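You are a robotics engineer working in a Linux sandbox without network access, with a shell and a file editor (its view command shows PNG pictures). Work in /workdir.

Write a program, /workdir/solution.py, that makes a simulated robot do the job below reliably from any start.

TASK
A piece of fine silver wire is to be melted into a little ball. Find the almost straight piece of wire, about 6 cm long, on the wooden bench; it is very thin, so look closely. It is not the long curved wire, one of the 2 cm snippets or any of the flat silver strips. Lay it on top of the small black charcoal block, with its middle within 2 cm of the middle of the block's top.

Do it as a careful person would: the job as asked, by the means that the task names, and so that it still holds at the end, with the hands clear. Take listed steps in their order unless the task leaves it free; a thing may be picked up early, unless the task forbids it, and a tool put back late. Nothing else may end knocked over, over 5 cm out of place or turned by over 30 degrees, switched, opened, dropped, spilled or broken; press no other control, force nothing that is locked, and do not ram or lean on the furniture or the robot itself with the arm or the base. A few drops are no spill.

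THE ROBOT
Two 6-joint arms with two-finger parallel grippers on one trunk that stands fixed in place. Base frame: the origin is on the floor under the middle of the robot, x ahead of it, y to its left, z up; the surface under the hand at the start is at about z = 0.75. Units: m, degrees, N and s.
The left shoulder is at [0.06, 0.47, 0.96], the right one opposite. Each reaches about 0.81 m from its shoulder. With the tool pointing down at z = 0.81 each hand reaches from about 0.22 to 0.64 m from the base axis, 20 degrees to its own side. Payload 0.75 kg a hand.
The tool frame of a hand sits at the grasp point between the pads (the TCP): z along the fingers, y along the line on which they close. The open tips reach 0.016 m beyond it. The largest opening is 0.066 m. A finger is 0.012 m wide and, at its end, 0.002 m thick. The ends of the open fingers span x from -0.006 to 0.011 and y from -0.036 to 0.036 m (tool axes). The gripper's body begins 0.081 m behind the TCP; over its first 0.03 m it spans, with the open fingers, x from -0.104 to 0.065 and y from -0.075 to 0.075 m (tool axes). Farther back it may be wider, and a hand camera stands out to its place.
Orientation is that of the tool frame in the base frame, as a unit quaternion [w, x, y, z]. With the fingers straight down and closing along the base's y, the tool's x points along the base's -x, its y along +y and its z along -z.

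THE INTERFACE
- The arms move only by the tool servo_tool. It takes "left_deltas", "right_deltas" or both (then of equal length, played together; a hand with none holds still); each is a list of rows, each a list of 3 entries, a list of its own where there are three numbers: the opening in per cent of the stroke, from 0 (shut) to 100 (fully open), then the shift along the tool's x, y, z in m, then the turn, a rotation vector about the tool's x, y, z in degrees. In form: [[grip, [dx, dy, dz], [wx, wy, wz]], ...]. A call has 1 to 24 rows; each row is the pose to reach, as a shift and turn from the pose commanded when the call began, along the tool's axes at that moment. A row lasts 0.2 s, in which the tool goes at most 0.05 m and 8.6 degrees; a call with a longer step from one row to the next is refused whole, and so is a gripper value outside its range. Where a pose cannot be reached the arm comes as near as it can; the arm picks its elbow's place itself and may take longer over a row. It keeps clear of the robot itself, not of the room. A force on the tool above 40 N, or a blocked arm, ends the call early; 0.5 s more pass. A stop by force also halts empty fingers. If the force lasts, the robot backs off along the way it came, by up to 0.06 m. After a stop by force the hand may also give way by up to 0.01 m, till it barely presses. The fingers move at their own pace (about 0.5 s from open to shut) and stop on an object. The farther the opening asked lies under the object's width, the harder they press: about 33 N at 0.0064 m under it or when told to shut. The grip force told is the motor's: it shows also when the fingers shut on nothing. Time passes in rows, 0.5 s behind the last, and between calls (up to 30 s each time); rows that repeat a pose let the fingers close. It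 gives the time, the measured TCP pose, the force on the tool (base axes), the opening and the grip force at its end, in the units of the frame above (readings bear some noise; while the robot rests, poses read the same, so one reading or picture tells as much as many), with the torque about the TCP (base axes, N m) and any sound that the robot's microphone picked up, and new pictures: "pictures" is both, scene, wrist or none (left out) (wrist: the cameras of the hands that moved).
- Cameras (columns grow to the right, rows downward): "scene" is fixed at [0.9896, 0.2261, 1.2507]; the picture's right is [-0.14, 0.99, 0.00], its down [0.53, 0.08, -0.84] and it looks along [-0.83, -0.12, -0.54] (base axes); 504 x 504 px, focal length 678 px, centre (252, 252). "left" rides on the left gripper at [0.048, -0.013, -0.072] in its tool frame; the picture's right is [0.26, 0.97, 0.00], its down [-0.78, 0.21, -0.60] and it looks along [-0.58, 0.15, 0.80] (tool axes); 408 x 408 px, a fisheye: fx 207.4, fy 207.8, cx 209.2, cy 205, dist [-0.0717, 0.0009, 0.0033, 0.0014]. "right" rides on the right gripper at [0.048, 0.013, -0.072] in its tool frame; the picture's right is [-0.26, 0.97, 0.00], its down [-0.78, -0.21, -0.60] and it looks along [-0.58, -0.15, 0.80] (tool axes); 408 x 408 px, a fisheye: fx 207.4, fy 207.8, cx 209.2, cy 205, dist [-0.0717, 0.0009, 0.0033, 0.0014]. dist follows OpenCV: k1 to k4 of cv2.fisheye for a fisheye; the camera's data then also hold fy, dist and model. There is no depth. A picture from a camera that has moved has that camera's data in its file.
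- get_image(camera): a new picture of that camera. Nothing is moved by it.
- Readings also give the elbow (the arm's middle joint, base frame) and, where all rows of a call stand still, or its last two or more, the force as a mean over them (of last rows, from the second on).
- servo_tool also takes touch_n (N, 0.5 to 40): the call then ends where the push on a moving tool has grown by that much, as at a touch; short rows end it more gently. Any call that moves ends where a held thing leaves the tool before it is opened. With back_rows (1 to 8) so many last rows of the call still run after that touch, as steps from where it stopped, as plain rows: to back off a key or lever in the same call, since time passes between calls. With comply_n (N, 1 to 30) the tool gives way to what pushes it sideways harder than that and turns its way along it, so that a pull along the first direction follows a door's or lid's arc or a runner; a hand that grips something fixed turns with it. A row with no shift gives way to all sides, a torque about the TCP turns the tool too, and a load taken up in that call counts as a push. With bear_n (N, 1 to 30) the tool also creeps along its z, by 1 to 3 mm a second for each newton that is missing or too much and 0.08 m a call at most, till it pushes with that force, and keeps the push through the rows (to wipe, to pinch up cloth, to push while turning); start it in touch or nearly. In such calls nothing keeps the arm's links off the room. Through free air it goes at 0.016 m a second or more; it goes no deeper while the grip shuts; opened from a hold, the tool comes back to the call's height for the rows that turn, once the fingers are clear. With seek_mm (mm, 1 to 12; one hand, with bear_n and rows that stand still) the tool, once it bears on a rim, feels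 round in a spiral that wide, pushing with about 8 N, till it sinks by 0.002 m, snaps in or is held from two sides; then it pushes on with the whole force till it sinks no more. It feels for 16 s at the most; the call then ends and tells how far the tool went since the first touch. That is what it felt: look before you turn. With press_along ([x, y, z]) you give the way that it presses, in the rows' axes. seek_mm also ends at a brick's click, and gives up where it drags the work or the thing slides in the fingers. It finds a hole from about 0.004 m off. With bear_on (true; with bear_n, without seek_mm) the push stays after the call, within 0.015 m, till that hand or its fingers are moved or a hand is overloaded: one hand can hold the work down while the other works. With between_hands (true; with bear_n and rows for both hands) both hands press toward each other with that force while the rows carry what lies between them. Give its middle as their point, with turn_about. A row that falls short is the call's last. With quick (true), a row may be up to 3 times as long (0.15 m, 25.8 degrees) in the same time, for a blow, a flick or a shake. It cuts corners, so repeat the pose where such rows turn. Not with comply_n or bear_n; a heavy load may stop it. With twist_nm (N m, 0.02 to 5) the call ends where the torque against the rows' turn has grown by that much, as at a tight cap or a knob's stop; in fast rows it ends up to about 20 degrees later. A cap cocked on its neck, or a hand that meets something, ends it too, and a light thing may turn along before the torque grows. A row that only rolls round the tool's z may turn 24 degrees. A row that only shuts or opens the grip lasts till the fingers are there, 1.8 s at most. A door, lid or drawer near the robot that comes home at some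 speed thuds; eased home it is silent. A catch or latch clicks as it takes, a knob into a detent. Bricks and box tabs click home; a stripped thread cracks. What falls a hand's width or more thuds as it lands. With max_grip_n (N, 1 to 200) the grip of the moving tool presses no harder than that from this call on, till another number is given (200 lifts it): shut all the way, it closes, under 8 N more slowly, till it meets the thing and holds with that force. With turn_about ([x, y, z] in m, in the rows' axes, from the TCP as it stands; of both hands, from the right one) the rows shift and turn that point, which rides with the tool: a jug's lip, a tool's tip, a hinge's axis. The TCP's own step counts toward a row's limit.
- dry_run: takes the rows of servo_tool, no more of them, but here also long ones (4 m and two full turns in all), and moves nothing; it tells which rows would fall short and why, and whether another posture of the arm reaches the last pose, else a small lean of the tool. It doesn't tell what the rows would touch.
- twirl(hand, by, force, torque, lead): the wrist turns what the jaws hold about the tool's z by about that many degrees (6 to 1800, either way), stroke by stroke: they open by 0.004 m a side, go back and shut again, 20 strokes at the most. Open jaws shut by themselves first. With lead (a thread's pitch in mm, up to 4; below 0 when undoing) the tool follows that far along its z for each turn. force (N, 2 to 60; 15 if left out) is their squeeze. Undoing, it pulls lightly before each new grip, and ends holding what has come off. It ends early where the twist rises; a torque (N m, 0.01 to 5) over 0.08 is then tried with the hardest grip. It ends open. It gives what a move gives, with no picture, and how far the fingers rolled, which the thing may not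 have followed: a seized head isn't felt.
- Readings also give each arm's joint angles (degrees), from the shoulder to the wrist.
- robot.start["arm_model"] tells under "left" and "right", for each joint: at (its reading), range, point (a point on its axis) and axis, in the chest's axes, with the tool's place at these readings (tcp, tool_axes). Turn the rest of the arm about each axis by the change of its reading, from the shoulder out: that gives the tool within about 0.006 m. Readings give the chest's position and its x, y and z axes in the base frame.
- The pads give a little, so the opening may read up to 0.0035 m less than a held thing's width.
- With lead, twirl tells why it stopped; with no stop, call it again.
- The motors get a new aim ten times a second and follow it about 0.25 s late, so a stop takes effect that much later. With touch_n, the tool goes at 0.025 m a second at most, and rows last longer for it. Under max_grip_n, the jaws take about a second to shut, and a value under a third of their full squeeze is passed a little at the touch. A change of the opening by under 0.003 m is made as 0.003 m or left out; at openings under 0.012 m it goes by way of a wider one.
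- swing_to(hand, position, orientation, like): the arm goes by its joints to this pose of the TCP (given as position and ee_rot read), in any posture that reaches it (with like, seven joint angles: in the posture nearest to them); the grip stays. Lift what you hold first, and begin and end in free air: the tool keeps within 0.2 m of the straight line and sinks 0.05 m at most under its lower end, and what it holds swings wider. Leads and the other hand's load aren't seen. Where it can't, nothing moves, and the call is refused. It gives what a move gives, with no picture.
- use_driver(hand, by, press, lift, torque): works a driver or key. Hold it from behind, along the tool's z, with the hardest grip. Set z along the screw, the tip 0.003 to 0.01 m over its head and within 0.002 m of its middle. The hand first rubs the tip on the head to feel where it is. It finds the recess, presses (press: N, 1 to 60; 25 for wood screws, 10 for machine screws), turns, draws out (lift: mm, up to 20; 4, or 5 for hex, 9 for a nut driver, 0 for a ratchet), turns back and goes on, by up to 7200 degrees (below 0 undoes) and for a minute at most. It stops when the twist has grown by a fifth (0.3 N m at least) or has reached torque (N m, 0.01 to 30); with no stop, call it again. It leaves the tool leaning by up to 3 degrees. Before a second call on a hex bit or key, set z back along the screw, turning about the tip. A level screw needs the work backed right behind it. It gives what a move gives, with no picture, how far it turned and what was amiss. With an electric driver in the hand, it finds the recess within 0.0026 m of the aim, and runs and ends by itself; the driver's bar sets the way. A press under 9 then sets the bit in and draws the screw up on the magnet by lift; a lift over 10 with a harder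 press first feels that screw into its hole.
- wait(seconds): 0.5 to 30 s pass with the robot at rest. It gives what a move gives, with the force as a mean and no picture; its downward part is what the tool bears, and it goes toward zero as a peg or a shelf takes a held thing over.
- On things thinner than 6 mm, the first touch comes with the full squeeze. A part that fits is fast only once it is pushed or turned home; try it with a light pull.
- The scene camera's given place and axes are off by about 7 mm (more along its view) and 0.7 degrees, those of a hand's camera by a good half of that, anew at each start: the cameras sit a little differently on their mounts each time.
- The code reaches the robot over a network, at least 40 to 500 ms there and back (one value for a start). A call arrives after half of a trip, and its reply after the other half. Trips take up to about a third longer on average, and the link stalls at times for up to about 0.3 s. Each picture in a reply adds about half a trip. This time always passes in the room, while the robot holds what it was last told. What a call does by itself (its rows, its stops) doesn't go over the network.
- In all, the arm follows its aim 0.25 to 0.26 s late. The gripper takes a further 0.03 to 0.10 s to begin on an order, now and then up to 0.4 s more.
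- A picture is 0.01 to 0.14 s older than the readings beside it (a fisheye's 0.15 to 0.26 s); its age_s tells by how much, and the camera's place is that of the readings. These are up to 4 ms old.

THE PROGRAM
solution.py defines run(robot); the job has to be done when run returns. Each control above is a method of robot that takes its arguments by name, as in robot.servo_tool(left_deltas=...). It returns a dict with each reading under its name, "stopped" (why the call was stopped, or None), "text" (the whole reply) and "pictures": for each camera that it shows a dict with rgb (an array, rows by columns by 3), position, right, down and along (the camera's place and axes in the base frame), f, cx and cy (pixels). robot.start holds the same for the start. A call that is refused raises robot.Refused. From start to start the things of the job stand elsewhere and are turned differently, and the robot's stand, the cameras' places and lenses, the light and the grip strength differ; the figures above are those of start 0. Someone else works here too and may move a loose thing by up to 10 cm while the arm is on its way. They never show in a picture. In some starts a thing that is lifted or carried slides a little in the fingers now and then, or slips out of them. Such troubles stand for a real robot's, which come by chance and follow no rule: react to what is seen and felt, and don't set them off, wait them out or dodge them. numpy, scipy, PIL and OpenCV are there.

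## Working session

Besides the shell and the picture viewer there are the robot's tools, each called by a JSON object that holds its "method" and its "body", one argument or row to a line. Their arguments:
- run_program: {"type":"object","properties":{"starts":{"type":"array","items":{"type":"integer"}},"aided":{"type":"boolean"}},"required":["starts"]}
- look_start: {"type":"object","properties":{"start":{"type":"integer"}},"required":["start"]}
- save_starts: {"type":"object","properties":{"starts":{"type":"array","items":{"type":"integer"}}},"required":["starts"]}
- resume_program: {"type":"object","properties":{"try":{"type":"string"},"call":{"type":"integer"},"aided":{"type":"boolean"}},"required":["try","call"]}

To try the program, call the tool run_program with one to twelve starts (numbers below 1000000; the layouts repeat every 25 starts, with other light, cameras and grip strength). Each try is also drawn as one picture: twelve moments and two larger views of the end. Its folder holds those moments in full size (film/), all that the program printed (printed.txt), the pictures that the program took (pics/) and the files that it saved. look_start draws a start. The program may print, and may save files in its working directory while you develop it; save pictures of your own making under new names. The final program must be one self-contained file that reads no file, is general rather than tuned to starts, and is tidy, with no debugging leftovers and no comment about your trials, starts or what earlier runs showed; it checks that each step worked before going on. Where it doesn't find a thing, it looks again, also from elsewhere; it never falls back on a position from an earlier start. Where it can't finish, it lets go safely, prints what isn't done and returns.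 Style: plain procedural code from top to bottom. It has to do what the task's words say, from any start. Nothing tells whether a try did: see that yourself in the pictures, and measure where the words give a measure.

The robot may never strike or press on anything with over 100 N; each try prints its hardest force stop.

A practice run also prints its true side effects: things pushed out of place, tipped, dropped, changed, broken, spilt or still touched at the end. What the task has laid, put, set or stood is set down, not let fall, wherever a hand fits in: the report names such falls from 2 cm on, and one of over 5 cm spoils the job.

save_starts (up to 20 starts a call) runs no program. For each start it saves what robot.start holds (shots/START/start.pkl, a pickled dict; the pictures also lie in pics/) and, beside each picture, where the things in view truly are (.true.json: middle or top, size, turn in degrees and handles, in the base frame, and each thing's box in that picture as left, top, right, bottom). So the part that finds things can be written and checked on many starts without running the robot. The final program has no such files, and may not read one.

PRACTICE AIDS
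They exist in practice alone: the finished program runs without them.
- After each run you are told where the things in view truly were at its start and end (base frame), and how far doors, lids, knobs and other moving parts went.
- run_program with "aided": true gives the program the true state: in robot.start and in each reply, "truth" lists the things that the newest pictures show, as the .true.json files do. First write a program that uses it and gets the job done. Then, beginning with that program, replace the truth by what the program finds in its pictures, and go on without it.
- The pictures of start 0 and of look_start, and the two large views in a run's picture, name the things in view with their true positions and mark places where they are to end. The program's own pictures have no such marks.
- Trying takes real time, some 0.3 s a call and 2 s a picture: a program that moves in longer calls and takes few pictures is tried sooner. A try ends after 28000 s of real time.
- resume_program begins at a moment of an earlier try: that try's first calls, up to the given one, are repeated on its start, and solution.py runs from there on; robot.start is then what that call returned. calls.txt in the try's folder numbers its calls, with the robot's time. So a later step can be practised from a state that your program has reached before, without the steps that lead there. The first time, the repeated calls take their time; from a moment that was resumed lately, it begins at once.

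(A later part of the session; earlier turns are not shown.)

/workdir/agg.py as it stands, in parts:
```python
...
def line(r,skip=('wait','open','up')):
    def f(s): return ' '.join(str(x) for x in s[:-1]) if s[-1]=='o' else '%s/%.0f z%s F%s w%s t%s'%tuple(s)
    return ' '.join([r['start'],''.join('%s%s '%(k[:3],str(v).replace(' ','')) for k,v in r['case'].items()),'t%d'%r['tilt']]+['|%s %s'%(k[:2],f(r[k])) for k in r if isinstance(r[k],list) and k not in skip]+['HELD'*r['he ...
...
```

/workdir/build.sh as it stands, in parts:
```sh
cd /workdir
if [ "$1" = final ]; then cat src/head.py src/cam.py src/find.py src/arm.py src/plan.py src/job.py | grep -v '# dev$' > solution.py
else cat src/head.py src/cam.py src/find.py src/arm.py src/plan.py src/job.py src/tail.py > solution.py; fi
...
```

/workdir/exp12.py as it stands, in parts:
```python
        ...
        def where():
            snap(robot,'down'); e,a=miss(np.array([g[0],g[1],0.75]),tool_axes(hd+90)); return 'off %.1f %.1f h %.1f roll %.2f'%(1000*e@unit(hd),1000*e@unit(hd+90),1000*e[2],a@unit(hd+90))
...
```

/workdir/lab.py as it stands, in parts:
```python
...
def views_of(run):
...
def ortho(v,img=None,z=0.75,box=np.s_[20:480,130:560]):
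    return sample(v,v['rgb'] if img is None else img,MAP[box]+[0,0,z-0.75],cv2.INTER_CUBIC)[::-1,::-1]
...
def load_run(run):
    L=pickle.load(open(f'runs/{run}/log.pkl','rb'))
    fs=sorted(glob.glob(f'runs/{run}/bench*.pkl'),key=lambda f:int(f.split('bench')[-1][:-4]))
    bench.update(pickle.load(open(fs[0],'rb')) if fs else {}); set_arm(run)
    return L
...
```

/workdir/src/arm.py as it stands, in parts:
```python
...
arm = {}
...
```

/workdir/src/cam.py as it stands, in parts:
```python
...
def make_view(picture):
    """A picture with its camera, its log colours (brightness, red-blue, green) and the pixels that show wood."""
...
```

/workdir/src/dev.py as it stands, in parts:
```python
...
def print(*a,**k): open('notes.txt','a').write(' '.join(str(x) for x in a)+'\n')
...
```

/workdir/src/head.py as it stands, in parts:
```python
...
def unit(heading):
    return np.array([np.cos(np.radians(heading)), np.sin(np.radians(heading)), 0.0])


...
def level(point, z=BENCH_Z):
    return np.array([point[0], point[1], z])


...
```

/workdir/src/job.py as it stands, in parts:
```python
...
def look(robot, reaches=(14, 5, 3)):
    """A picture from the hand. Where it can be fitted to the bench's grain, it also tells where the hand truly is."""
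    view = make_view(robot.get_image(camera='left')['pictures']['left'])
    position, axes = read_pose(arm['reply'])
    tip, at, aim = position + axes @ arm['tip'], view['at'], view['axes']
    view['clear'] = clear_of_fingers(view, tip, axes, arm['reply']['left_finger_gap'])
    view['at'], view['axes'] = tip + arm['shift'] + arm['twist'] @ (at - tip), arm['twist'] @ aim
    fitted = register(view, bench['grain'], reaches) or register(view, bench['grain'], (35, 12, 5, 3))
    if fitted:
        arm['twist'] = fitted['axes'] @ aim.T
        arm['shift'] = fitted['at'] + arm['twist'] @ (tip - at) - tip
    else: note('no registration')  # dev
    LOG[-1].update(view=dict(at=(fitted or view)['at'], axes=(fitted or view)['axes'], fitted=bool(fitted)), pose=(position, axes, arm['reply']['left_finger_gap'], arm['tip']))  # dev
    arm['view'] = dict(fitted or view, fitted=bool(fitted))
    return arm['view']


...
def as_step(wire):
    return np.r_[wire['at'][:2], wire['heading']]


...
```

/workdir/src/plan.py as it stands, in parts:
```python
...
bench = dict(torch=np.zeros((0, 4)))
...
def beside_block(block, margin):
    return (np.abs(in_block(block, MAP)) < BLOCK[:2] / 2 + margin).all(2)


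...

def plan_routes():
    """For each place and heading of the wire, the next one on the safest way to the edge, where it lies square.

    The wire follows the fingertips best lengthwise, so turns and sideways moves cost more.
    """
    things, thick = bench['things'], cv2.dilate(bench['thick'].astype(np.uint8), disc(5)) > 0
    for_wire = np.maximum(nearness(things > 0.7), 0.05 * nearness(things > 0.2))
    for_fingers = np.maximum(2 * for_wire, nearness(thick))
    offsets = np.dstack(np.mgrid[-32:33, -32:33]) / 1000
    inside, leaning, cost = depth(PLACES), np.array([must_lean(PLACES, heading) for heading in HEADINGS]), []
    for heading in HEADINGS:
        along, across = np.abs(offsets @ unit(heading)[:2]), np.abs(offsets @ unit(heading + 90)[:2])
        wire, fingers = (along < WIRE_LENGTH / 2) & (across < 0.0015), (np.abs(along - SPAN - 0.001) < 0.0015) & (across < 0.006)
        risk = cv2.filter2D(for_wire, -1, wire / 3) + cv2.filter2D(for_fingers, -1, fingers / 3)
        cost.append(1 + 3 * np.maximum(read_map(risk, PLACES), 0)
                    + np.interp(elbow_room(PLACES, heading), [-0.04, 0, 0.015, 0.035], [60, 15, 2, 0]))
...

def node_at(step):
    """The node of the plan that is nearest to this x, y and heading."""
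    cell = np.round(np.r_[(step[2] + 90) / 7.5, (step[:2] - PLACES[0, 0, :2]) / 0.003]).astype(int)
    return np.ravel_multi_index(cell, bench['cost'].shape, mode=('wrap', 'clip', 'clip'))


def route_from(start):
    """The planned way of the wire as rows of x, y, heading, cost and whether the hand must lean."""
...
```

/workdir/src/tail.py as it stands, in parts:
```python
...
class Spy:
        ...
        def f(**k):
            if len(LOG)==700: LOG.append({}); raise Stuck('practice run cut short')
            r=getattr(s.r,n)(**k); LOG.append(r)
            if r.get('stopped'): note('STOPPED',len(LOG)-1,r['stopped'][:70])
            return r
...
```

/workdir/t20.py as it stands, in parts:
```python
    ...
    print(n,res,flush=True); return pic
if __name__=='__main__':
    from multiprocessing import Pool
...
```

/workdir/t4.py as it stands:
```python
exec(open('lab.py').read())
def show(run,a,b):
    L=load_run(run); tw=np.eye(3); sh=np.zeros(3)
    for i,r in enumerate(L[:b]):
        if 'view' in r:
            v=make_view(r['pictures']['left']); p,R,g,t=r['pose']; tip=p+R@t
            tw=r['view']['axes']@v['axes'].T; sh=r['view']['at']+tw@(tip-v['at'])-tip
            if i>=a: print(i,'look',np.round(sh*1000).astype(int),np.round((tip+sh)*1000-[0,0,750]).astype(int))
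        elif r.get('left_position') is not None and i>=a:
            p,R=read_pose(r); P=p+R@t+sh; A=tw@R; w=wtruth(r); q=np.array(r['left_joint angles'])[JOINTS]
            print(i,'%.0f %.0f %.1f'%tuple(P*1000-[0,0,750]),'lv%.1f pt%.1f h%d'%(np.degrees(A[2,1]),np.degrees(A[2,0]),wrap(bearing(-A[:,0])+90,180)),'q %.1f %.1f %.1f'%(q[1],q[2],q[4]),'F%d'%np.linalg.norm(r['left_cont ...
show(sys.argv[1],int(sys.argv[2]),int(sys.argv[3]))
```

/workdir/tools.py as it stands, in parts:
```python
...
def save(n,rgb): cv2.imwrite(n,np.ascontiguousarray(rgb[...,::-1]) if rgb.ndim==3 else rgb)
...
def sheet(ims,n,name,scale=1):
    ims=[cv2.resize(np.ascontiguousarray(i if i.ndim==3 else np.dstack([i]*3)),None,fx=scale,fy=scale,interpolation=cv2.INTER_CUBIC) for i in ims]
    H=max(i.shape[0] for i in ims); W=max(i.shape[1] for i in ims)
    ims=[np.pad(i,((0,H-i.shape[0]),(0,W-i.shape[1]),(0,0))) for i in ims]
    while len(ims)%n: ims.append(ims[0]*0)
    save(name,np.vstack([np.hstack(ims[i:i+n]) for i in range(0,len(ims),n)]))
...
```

```bash
cd /workdir; cat > t58.py <<'EOF'
exec(open('lab.py').read())
run=sys.argv[1]; L=load_run(run); K=4
scene,views,T=views_of(run)
box=np.s_[90:360,340:600]
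px=lambda p:(int(round(((p[1]+.25)*1000-box[1].start)*K)),int(round(((p[0]-.2)*1000-box[0].start)*K)))
a=cv2.resize((np.dstack([bench['things']]*3)[box]*255).astype('u1'),None,fx=K,fy=K,interpolation=0)
import re
for l in open(f'runs/{run}/notes.txt'):
    m=re.match(r'  look2* \[(-?\d+), (-?\d+)\] (-?\d+)',l)
    if m:
        x,y,h=map(float,m.groups()); p=level([x/1000,y/1000]); cv2.line(a,px(p-.029*unit(h)),px(p+.029*unit(h)),(0,200,0),1)
b=cv2.resize(ortho(views[7],box=box)[::-1,::-1].copy(),None,fx=K/2,fy=K/2)
c=cv2.resize(ortho(views[6],box=box)[::-1,::-1].copy(),None,fx=K/2,fy=K/2)
from PIL import Image
Image.fromarray(np.hstack([a[::-1,::-1],np.vstack([b[::-1,::-1],c[::-1,::-1]])])).save('o.png')
EOF
python3 t58.py 069_start272; python3 t4.py 069_start272 160 196; sed -n 19,50p src/find.py
```

```text
161 446 237 8.0 lv0.4 pt-0.8 h44 q 36.0 94.6 50.5 F6 ('438 242', -160, 0)
162 442 235 5.0 lv0.1 pt-0.8 h44 q 36.0 95.3 49.9 F7 ('438 242', -160, 0)
163 440 237 6.6 lv0.0 pt-0.2 h45 q 35.8 95.4 50.7 F13 ('438 242', -160, 0)
164 443 236 7.0 lv0.1 pt-0.9 h45 q 35.7 95.3 49.9 F5 ('438 242', -160, 0)
165 442 236 1.1 lv-0.0 pt-0.7 h45 q 36.5 95.2 49.6 F17 ('438 242', -160, 0)
166 442 236 1.1 lv-0.0 pt-0.7 h45 q 36.5 95.2 49.6 F13 ('438 241', -160, 0)
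167 432 228 1.2 lv0.0 pt0.3 h39 q 36.5 95.2 50.5 F18 ('429 233', -166, 0)
168 425 224 1.1 lv0.1 pt0.4 h33 q 35.9 96.5 49.8 F22 ('422 229', -172, 0)
169 409 216 1.4 lv0.1 pt0.4 h30 q 34.8 98.6 48.8 F20 ('410 223', -174, 1)
170 409 216 1.4 lv-0.0 pt0.5 h29 q 34.9 98.6 49.0 F14 ('410 223', -174, 0)
171 413 213 11.5 lv0.5 pt-0.7 h29 q 33.6 98.4 49.1 F15 ('410 223', -174, 0)
172 413 214 31.7 lv0.4 pt-0.5 h29 q 31.2 98.0 52.1 F9 ('410 223', -174, 0)
173 411 212 32.1 lv0.1 pt-0.3 h32 q 31.3 97.7 52.7 F17 ('410 223', -174, 0)
174 look [ 3 -5  6] [412 211  32]
176 416 217 6.5 lv0.7 pt-0.6 h29 q 34.0 98.8 48.2 F8 ('410 223', -174, 0)
177 415 218 6.7 lv0.4 pt-0.9 h29 q 33.8 99.3 47.9 F19 ('410 223', -174, 0)
178 413 220 1.2 lv-0.2 pt-0.4 h29 q 34.4 99.4 47.7 F19 ('410 223', -174, 0)
179 413 220 1.2 lv-0.2 pt-0.4 h29 q 34.4 99.4 47.8 F10 ('410 223', -174, 0)
180 403 215 1.2 lv-0.3 pt0.4 h30 q 34.0 100.2 48.1 F14 ('401 219', -175, 0)
181 399 213 1.3 lv-0.2 pt0.7 h30 q 34.0 100.3 48.3 F21 ('397 216', -175, 0)
182 388 207 1.4 lv-0.2 pt0.3 h29 q 33.1 102.1 47.1 F21 ('386 211', -175, 0)
183 388 207 1.5 lv-0.2 pt0.3 h29 q 33.1 102.1 47.1 F10 ('386 211', -175, 1)
184 388 206 9.4 lv-0.3 pt0.0 h29 q 32.0 102.1 47.9 F10 ('385 212', -175, 0)
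185 388 206 34.1 lv-0.2 pt-0.2 h29 q 28.7 102.0 51.0 F8 ('385 212', -175, 0)
186 391 201 31.2 lv0.0 pt0.6 h29 q 30.2 99.9 52.4 F16 ('385 212', -175, 0)
187 look [ 4 -5  6] [391 200  31]
189 391 204 7.4 lv0.2 pt-0.7 h29 q 32.2 102.2 46.7 F7 ('385 212', -175, 0)
190 389 206 4.7 lv0.2 pt-0.7 h29 q 32.2 102.9 46.1 F6 ('385 212', -175, 0)
191 389 208 1.3 lv0.1 pt-0.5 h29 q 32.6 103.1 45.7 F15 ('385 212', -175, 2)
192 389 208 1.3 lv0.1 pt-0.5 h29 q 32.6 103.1 45.7 F10 ('385 212', -175, 2)
193 382 205 1.3 lv-0.3 pt0.2 h29 q 32.5 103.2 46.3 F19 ('379 209', -174, 0)
194 373 197 1.4 lv-0.4 pt0.4 h29 q 32.5 103.3 46.6 F14 ('370 201', -175, 0)
195 368 190 1.2 lv-0.0 pt0.4 h29 q 32.5 103.4 46.4 F17 ('365 194', -174, 1)
def find_bulky(views):
    """The cells of the map where most views show no wood: thick things, and what lies beyond the bench."""
    weights = [shown(view, MAP) / pixel_size(view, MAP) for view in views]
    wood = sum(weight * sample(view, view['wood'], MAP) for view, weight in zip(views, weights))
    return solid(wood <= 0.3 * sum(weights), 2) > 0


def find_shiny(views):
    """How clearly each cell shows metal: it stands out from the wood and, unlike the grain, differs between views."""
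    details, weights = [], []
    for view in views:
        light = sample(view, view['light'], MAP, cv2.INTER_CUBIC) / 5.6
        covered = cv2.dilate(solid(sample(view, view['wood'], MAP) < 0.5, 8), disc(4))
        size = pixel_size(view, MAP)
        details.append(np.clip((light - median(light, 15)) * 5.6, -0.4, 0.4))
        weights.append((shown(view, MAP) & (size < 0.0028) & (covered == 0)) / (size * 1000) ** 2)
    weights = np.array(weights) / np.maximum(sum(weights), 1e-6)
    power = (weights * np.square(details)).sum(0)
    change = np.sqrt(np.maximum(power - (weights * details).sum(0) ** 2, 0))
    return sum(share * sign / np.maximum(median(sign * 4, 41) / 4, floor)
               for share, sign, floor in ((0.6, change, 0.01), (0.4, np.sqrt(power), 0.025))).astype(np.float32)


def find_small(shiny):
    """The cells under small and thin things: 1 where they show clearly, less where it may be grain."""
    smooth = blur(np.minimum(shiny, 6), 0.8)
    groups, count = ndimage.label(smooth > 2.5, np.ones((3, 3)))
    mass = ndimage.sum_labels(np.clip(shiny - 2.5, 0, 3), groups, np.arange(count + 1))
    small = np.where(groups > 0, np.interp(mass[groups], [10, 45], [0, 1]), 0)
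    return np.maximum(small, ndimage.binary_dilation(small > 0.7, np.ones((3, 3)), 12, smooth > 1.75))
```

View /workdir/o.png

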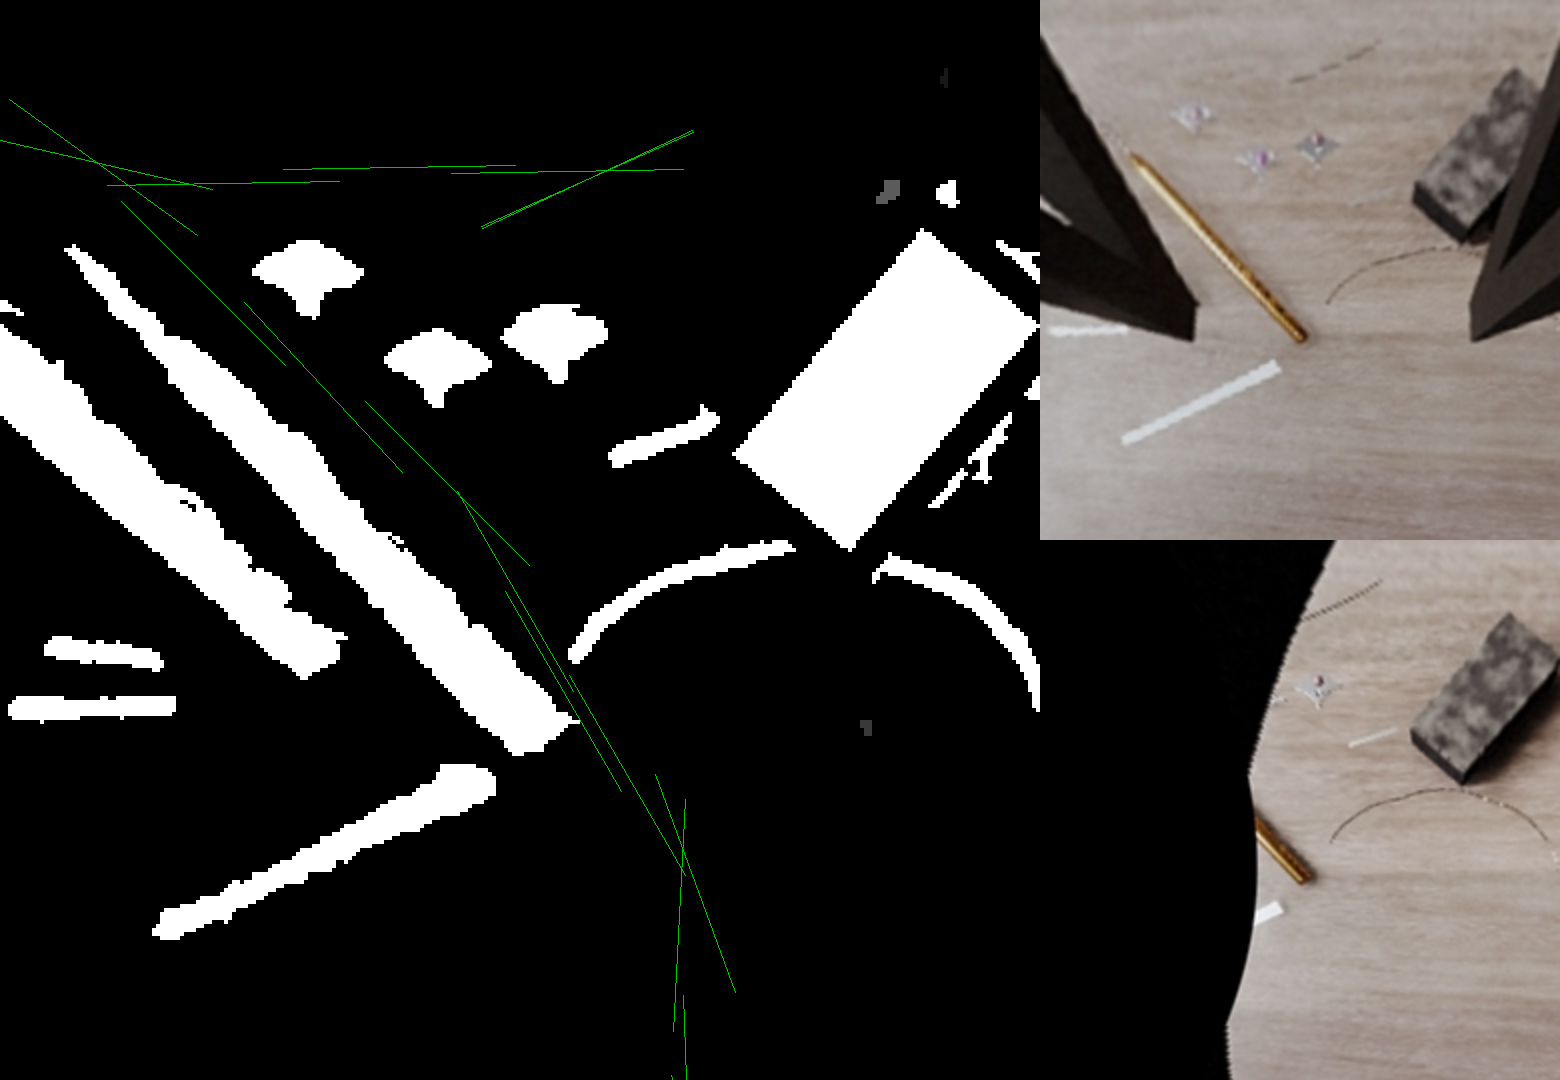

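```bash
cd /workdir; cat > t59.py <<'EOF'
exec(open('t20.py').read().split("if __name__")[0])
import re
src=open('src/plan.py').read()
def from_run(run):
    bench.clear(); L=load_run(run)
    l=[l for l in open(f'runs/{run}/notes.txt') if l.startswith('  look')][0]
    m=re.match(r'  look2* \[(-?\d+), (-?\d+)\] (-?\d+) (-?\d)',l); x,y,h,s=map(float,m.groups())
    i=int(sorted(glob.glob(f'runs/{run}/bench*.pkl'),key=lambda f:int(f.split('bench')[-1][:-4]))[0].split('bench')[-1][:-4])
    r=[r for r in L[:i] if 'view' in r][-1]; v=make_view(r['pictures']['left']); p,R,g,t=r['pose']; tip=p+R@t
    arm['twist']=r['view']['axes']@v['axes'].T; arm['shift']=r['view']['at']+arm['twist']@(tip-v['at'])-tip; arm['tip']=t
    return dict(at=level([x/1000,y/1000]),heading=h,side=int(s))
def one(run):
    w=from_run(run); base=bench['things'].copy(); im=(np.dstack([base,base,np.maximum(bench['thick'],0)])*255).astype('u1').copy(); out=[]
    px=lambda p:(int(round((p[1]+.25)*1000)),int(round((p[0]-.2)*1000)))
    for var,col in ((0,(255,0,0)),(1,(0,120,255)),(2,(0,220,0))):
        things=base.copy()
        if var:
            small=(things>0)&~bench['thick']
            things*=ndimage.binary_propagation(small&~beside_block(bench['block'],0.02),np.ones((3,3)),small)|bench['thick']
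        bench['things']=things
        code=src[src.index('def plan_routes'):src.index('def node_at')]
        if var==2: code=code.replace("for_fingers = np.maximum(2 * for_wire,","for_fingers = np.maximum(np.where(thick, 2, 6) * for_wire,")
        exec(code,globals()); plan_routes(); r=route_from(as_step(w)); out.append(int(bench['to go'][node_at(as_step(w))]))
        cv2.polylines(im,[np.array([px(p) for p in r])+var-1],False,col,1)
    im=im[30:430,200:600][::-1,::-1].copy(); cv2.putText(im,run[4:],(5,15),0,0.5,(255,255,255))
    print(run,out,flush=True); return im
if __name__=='__main__':
    from multiprocessing import Pool
    with Pool(2) as p: pics=p.map(one,sys.argv[1:])
    sheet(pics,4,'o.png')
EOF
time python3 t59.py 069_start272 069_start247 068_start222 069_start236 069_start234 069_start235 069_start237 069_start242 067_start206 068_start220 067_start210 067_start204
```

```text
069_start272 [11752, 5920, 6066]
068_start222 [12659, 12589, 14410]
069_start236 [2649, 2649, 3247]
069_start247 [9401, 8810, 9351]
069_start237 [1628, 1628, 1772]
069_start234 [3546, 3546, 3574]
069_start242 [8580, 8580, 22185]
069_start235 [791, 791, 984]
067_start206 [3313, 3313, 4292]
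067_start210 [855, 855, 1139]
068_start220 [1466, 1466, 1563]
067_start204 [842, 842, 894]
real	2m8.863s
user	3m43.618s
sys	0m21.863s
```

View /workdir/o.png

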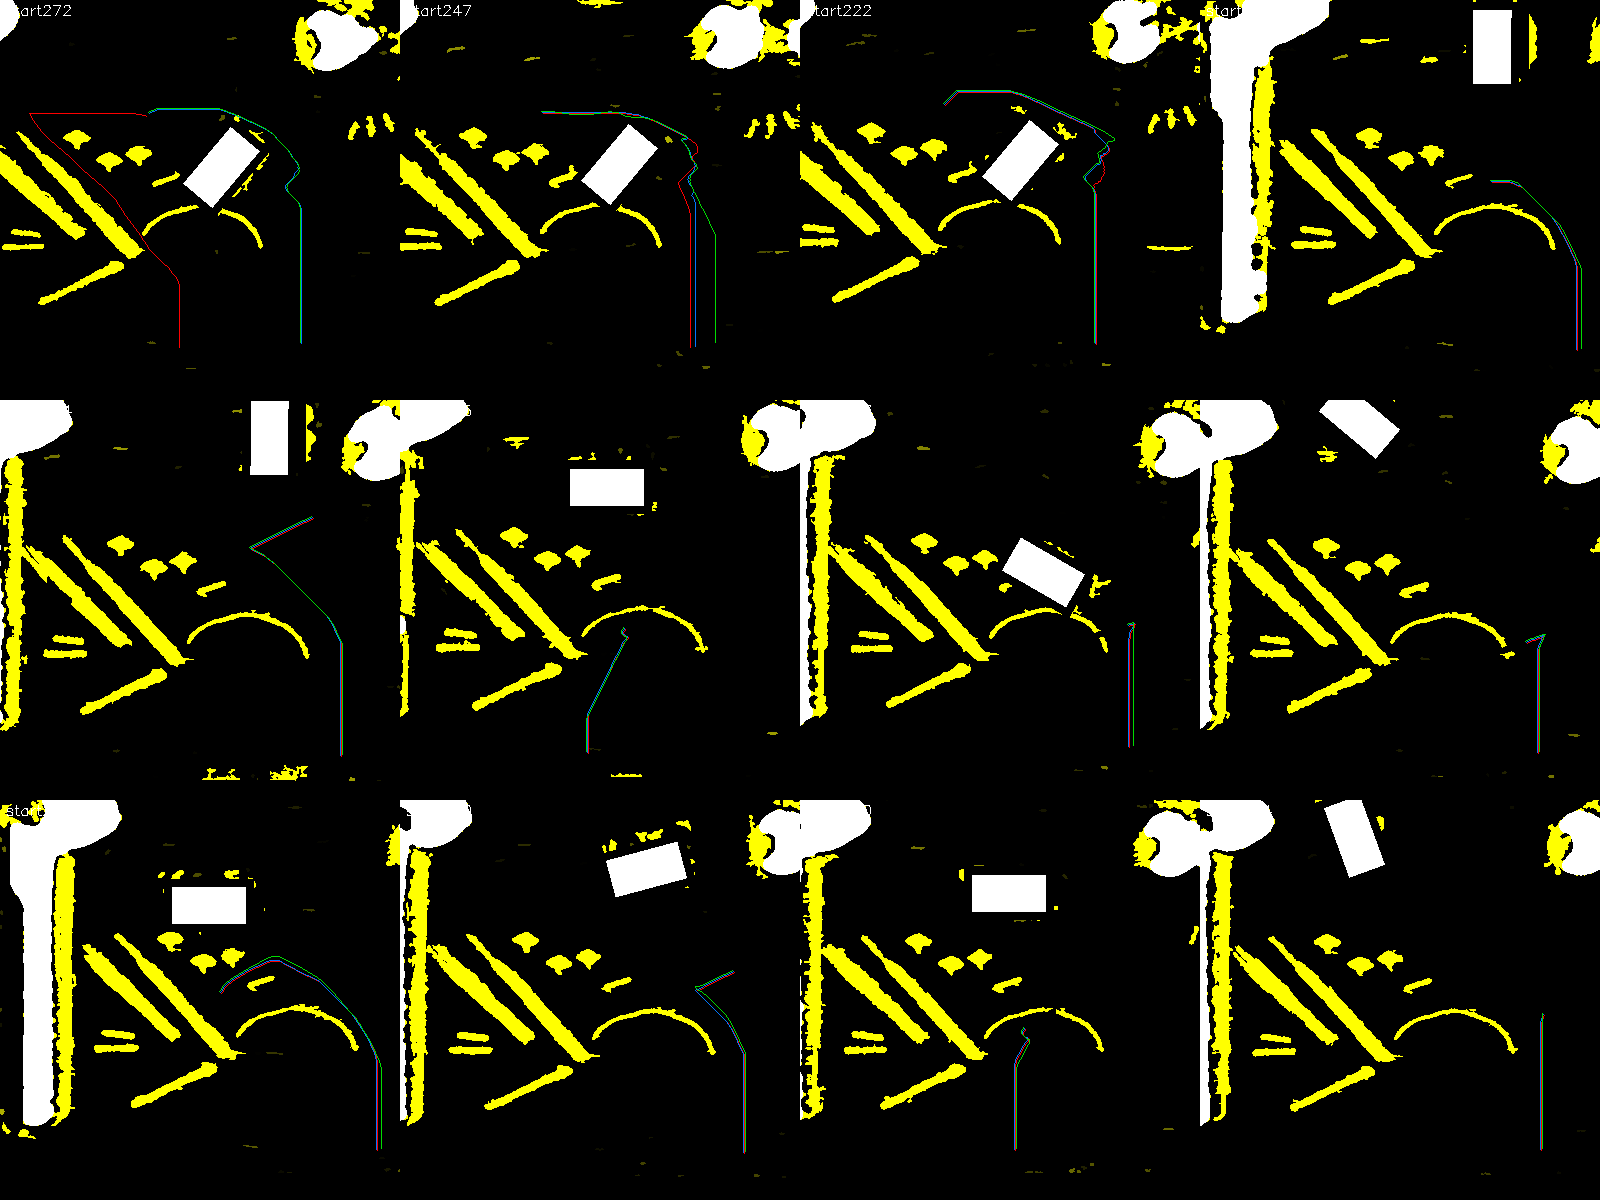

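```bash
cd /workdir; cat build.sh; wc -l src/*.py; cat src/head.py src/cam.py
```

```text
cd /workdir
if [ "$1" = final ]; then cat src/head.py src/cam.py src/find.py src/arm.py src/plan.py src/job.py | grep -v '# dev$' > solution.py
else cat src/head.py src/cam.py src/find.py src/arm.py src/plan.py src/job.py src/tail.py > solution.py; fi
python3 -c "import solution"
   213 src/arm.py
   160 src/cam.py
    61 src/dev.py
    36 src/exp_cage.py
    27 src/exp_fast.py
    33 src/exp_grip.py
    40 src/exp_level.py
    33 src/exp_pinch.py
    51 src/exp_pinch2.py
    20 src/exp_res.py
    43 src/exp_shuf.py
    12 src/exp_shut.py
    20 src/exp_span.py
    25 src/exp_tilt.py
   262 src/find.py
    60 src/head.py
   611 src/job.py
   164 src/plan.py
    30 src/tail.py
  1901 total
"""Lays the short silver wire on the charcoal block.

The wire is too thin to be pinched off the bench. The left hand therefore slides it under its fingertips, round
the other things, until one end stands out over the bench's near edge, takes it by that end and lays it on the block.
"""
import itertools
import re

import cv2
import numpy as np
from scipy import ndimage, sparse
from scipy.optimize import least_squares
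from scipy.sparse.csgraph import dijkstra
from scipy.spatial.transform import Rotation

BENCH_Z = 0.75
WIRE_LENGTH, WIRE_BOW = 0.058, 0.0024
BLOCK = np.array([0.07, 0.034, 0.02])
UP = np.array([0.0, 0.0, 1.0])


class Stuck(Exception):
    """The job cannot go on."""


# ---------------------------------------------------------------- geometry

def turn(vector):
    return Rotation.from_rotvec(vector).as_matrix()


def rotation(matrix):
    return Rotation.from_matrix(matrix).as_rotvec()


def unit(heading):
    return np.array([np.cos(np.radians(heading)), np.sin(np.radians(heading)), 0.0])


def bearing(vector):
    return np.degrees(np.arctan2(vector[..., 1], vector[..., 0]))


def wrap(angle, period=360):
    return (angle + period / 2) % period - period / 2


def level(point, z=BENCH_Z):
    return np.array([point[0], point[1], z])


def blur(image, sigma):
    return cv2.GaussianBlur(image, (0, 0), sigma)


def disc(radius):
    return cv2.getStructuringElement(cv2.MORPH_ELLIPSE, (2 * radius + 1, 2 * radius + 1))


MAP = np.dstack(np.meshgrid(np.arange(200, 750) / 1000, np.arange(-250, 420) / 1000, [BENCH_Z], indexing='ij'))


# ---------------------------------------------------------------- cameras

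def make_view(picture):
    """A picture with its camera, its log colours (brightness, red-blue, green) and the pixels that show wood."""
    axes = Rotation.from_matrix(np.array([picture['right'], picture['down'], picture['along']], float).T).as_matrix()
    view = dict(rgb=np.asarray(picture['rgb']), at=np.array(picture['position'], float), axes=axes,
                f=np.array([picture['f'], picture.get('fy', picture['f'])]),
                c=np.array([picture['cx'], picture['cy']]) - 0.5,
                dist=np.array(picture['dist']) if picture.get('model') == 'fisheye' else None)
    view['told'] = view['at']
    logs = np.log(blur(view['rgb'].astype(np.float32), 0.8) + 4)
    view['colour'] = np.dstack([logs.mean(2), logs[..., 0] - logs[..., 2], logs[..., 1] - logs[..., ::2].mean(2)])
    places = MAP[70:380:4, 170:490:4]
    off_centre = np.linalg.norm(project(view, places) - view['c'], axis=2)
    middle = sample(view, view['colour'], places)[off_centre < max(view['c'][1] - 5, np.percentile(off_centre, 1))]
    view['colour'] -= np.median(middle[middle[:, 0] > np.percentile(middle[:, 0], 90) - 0.7], 0)
    view['light'] = np.log(view['rgb'].astype(np.float32).mean(2) + 6)
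    view['plain'] = (np.abs(view['colour']) < [0.9, 0.3, 0.1]).all(2).astype(np.float32)
    view['clear'] = np.pad(np.ones(np.array(logs.shape[:2]) - 4, np.float32), 2)
    view['wood'] = (np.abs(view['colour']) < [0.5, 0.3, 0.08]).all(2).astype(np.float32)
    return view


def project(view, points):
    local = (points - view['at']) @ view['axes']
    radius = np.hypot(local[..., 0], local[..., 1]) + 1e-9
    angle = np.arctan2(radius, local[..., 2])
    if view['dist'] is None:
        spread = np.tan(np.minimum(angle, 1.4))
    else:
        spread = angle * np.polyval(np.r_[view['dist'][::-1], 1], np.minimum(angle, 1.6) ** 2)
    return local[..., :2] * (spread / radius)[..., None] * view['f'] + view['c']


def sample(view, image, points, mode=cv2.INTER_LINEAR):
    pixels = project(view, points).astype(np.float32)
    return cv2.remap(image, pixels[..., 0], pixels[..., 1], mode)


def pixel_size(view, points):
    """How much of the bench one pixel covers there."""
    offset = points - view['at']
    return (offset ** 2).sum(-1) / np.abs(offset[..., 2]) / view['f'][0]


def wood_grain(view):
    """The wood's grain as seen from above, and where the view shows it."""
    seen = sample(view, cv2.erode(view['wood'], disc(2)), MAP) > 0.99
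    seen = (seen & (pixel_size(view, MAP) < 0.0035)).astype(np.float32)
    light = sample(view, view['colour'][..., 0], MAP)

    def smooth(image, sigma):
        return blur(image * seen, sigma) / (blur(seen, sigma) + 1e-4)

    grain = smooth(light, 1) - smooth(light, 5)
    return np.clip(grain / np.sqrt(smooth(grain ** 2, 8) + 1e-5), -2, 2) * seen, seen


def match_grain(view, reference, reach):
    """Patches of the view's grain: where they seem to be, where the reference has them, and how sharply."""
    grain, seen = wood_grain(view)
    half = 24 if reach > 8 else 16
    wide, matches = half + reach, []
    for i in range(wide, grain.shape[0] - wide, 16):
        for j in range(wide, grain.shape[1] - wide, 16):
            box = np.s_[i - half:i + half + 1, j - half:j + half + 1]
            if seen[box].mean() < 0.6 or reference[1][box].mean() < 0.5:
                continue
            fit = cv2.matchTemplate(reference[0][i - wide:i + wide + 1, j - wide:j + wide + 1], grain[box], cv2.TM_CCORR)
            fit /= np.sqrt((grain[box] ** 2).sum() * grain[box].size * 0.8)
            a, b = np.unravel_index(fit.argmax(), fit.shape)
            if fit[a, b] < 0.3 or min(a, b) == 0 or max(a, b) == 2 * reach:
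                continue
            before, after = np.array([fit[a - 1, b], fit[a, b - 1]]), np.array([fit[a + 1, b], fit[a, b + 1]])
            peak = 2 * fit[a, b] - before - after + 1e-6
            shift = np.array([a, b]) - reach + (after - before) / 2 / peak
            matches.append(np.r_[MAP[i, j], MAP[i, j, :2] + shift / 1000, np.sqrt(peak) * fit[a, b]])
    return np.array(matches)


def register(view, reference, reaches):
    """Corrects the camera's pose till its picture of the grain fits the reference; None if it does not fit."""
    view, at, axes, change = dict(view), view['at'], view['axes'], np.zeros(6)
    for reach in reaches:
        matches = match_grain(view, reference, reach)
        if len(matches) < 8:
            return None
        local = (matches[:, :3] - view['at']) @ view['axes']
        weight = matches[:, 5:] / np.median(matches[:, 5:])

        def misses(x):
            rays, eye = local @ (turn(x[3:]) @ axes).T, at + x[:3]
            return eye[:2] + rays[:, :2] * ((BENCH_Z - eye[2]) / rays[:, 2:]) - matches[:, 3:5]

        for scale in (reach * 0.0004, reach * 0.0002, max(reach * 0.0001, 0.0005)):
            change = least_squares(lambda x: np.r_[(misses(x) * weight).ravel() / scale, x[:3] / 0.015, x[3:] / 0.08],
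                                   change, loss='cauchy', x_scale=[0.01] * 3 + [0.05] * 3).x
        view['at'], view['axes'] = at + change[:3], turn(change[3:]) @ axes
    agree = np.linalg.norm(misses(change), axis=1) < 0.0015
    view['agree'] = (int(agree.sum()), len(agree))  # dev
    return view if agree.sum() >= 8 and agree.mean() > 0.5 else None


def true_up(scene, views):
    """Corrects the scene camera's tilt, which distorts the map, by fitting it together with the hand's views."""
    grain = wood_grain(scene)
    matches = [match_grain(view, grain, 4) for view in views]

    def moved(view, change):
        return dict(view, at=view['at'] + change[:3], axes=turn(change[3:]) @ view['axes'])

    def seems(points, view, change):
        rays, eye = (points - view['at']) @ turn(change[3:]).T, view['at'] + change[:3]
        return eye[:2] + rays[:, :2] * ((BENCH_Z - eye[2]) / rays[:, 2:])

    def misses(x):
        first, *changes = x.reshape(-1, 6)
        parts = [first[:3] / 0.006, first[3:] / 0.01]
        for view, match, change in zip(views, matches, changes):
            miss = seems(match[:, :3], view, change) - seems(np.c_[match[:, 3:5], match[:, 2]], scene, first)
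            scale = 0.0005 * (1 + change[2] / (view['at'][2] - BENCH_Z))
            parts += [(miss * match[:, 5:]).ravel() / np.median(match[:, 5]) / scale, (view['at'] + change[:3] - view['told']) / 0.02]
        return np.concatenate(parts)

    fit = least_squares(misses, np.zeros(6 * len(views) + 6), loss='soft_l1', x_scale=0.01).x.reshape(-1, 6)
    return [moved(view, change) for view, change in zip([scene] + views, fit)]


def find_fingertips(view):
    """The middle between the open fingers' ends, from their corners in a view that is given in tool axes."""
    light = view['rgb'].astype(np.float32).mean(2)
    places, corners = np.array([[0, -0.033, 0], [0, 0.033, 0]]), []
    for place, edges in zip(places, ((171, 93), (116, 30.5))):
        guess = project(view, place + [0.009, 0, 0.015])
        spots = np.dstack(np.meshgrid(*[np.arange(-22, 22.1, 0.5) + middle for middle in guess]))

        def shade(offset):
            return cv2.remap(light, (spots + offset[:2]).astype(np.float32), None, cv2.INTER_LINEAR)

        score = 1
        for edge, outward in zip(edges, (90, -90)):
            along, across = unit(edge), unit(edge + outward)
            score *= np.maximum(sum(shade(along * t + across) - shade(along * t - across) for t in range(2, 14)), 0)
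        corners.append(spots[np.unravel_index(score.argmax(), score.shape)])
    fit = least_squares(lambda x: (project(view, places + x) - corners).ravel(), [0.009, 0, 0.015], x_scale=0.001)
    return fit.x - [0.005, 0, 0], np.abs(fit.fun).max()


def clear_of_fingers(view, tip, axes, gap):
    """The pixels of a hand camera's picture that show neither its fingers nor its black rim."""
    clear = np.zeros(view['rgb'].shape[:2], np.float32)
    cv2.circle(clear, tuple(view['c'].round().astype(int).tolist()), 209, 1, -1)
    for side, edges in ((-1, (163 + gap * 190, 135, 91 + gap * 200)), (1, (98 - gap * 150, 60, 28 - gap * 60))):
        corner = project(view, tip + axes @ [0.005, side * gap / 2, 0]) + [-2 * side, -5]
        wedge = [corner] + [corner + 900 * unit(edge)[:2] for edge in edges]
        cv2.fillPoly(clear, [np.round(wedge).astype(np.int32)], 0)
    clear[:2] = clear[-2:] = clear[:, :2] = clear[:, -2:] = 0
    return clear
```

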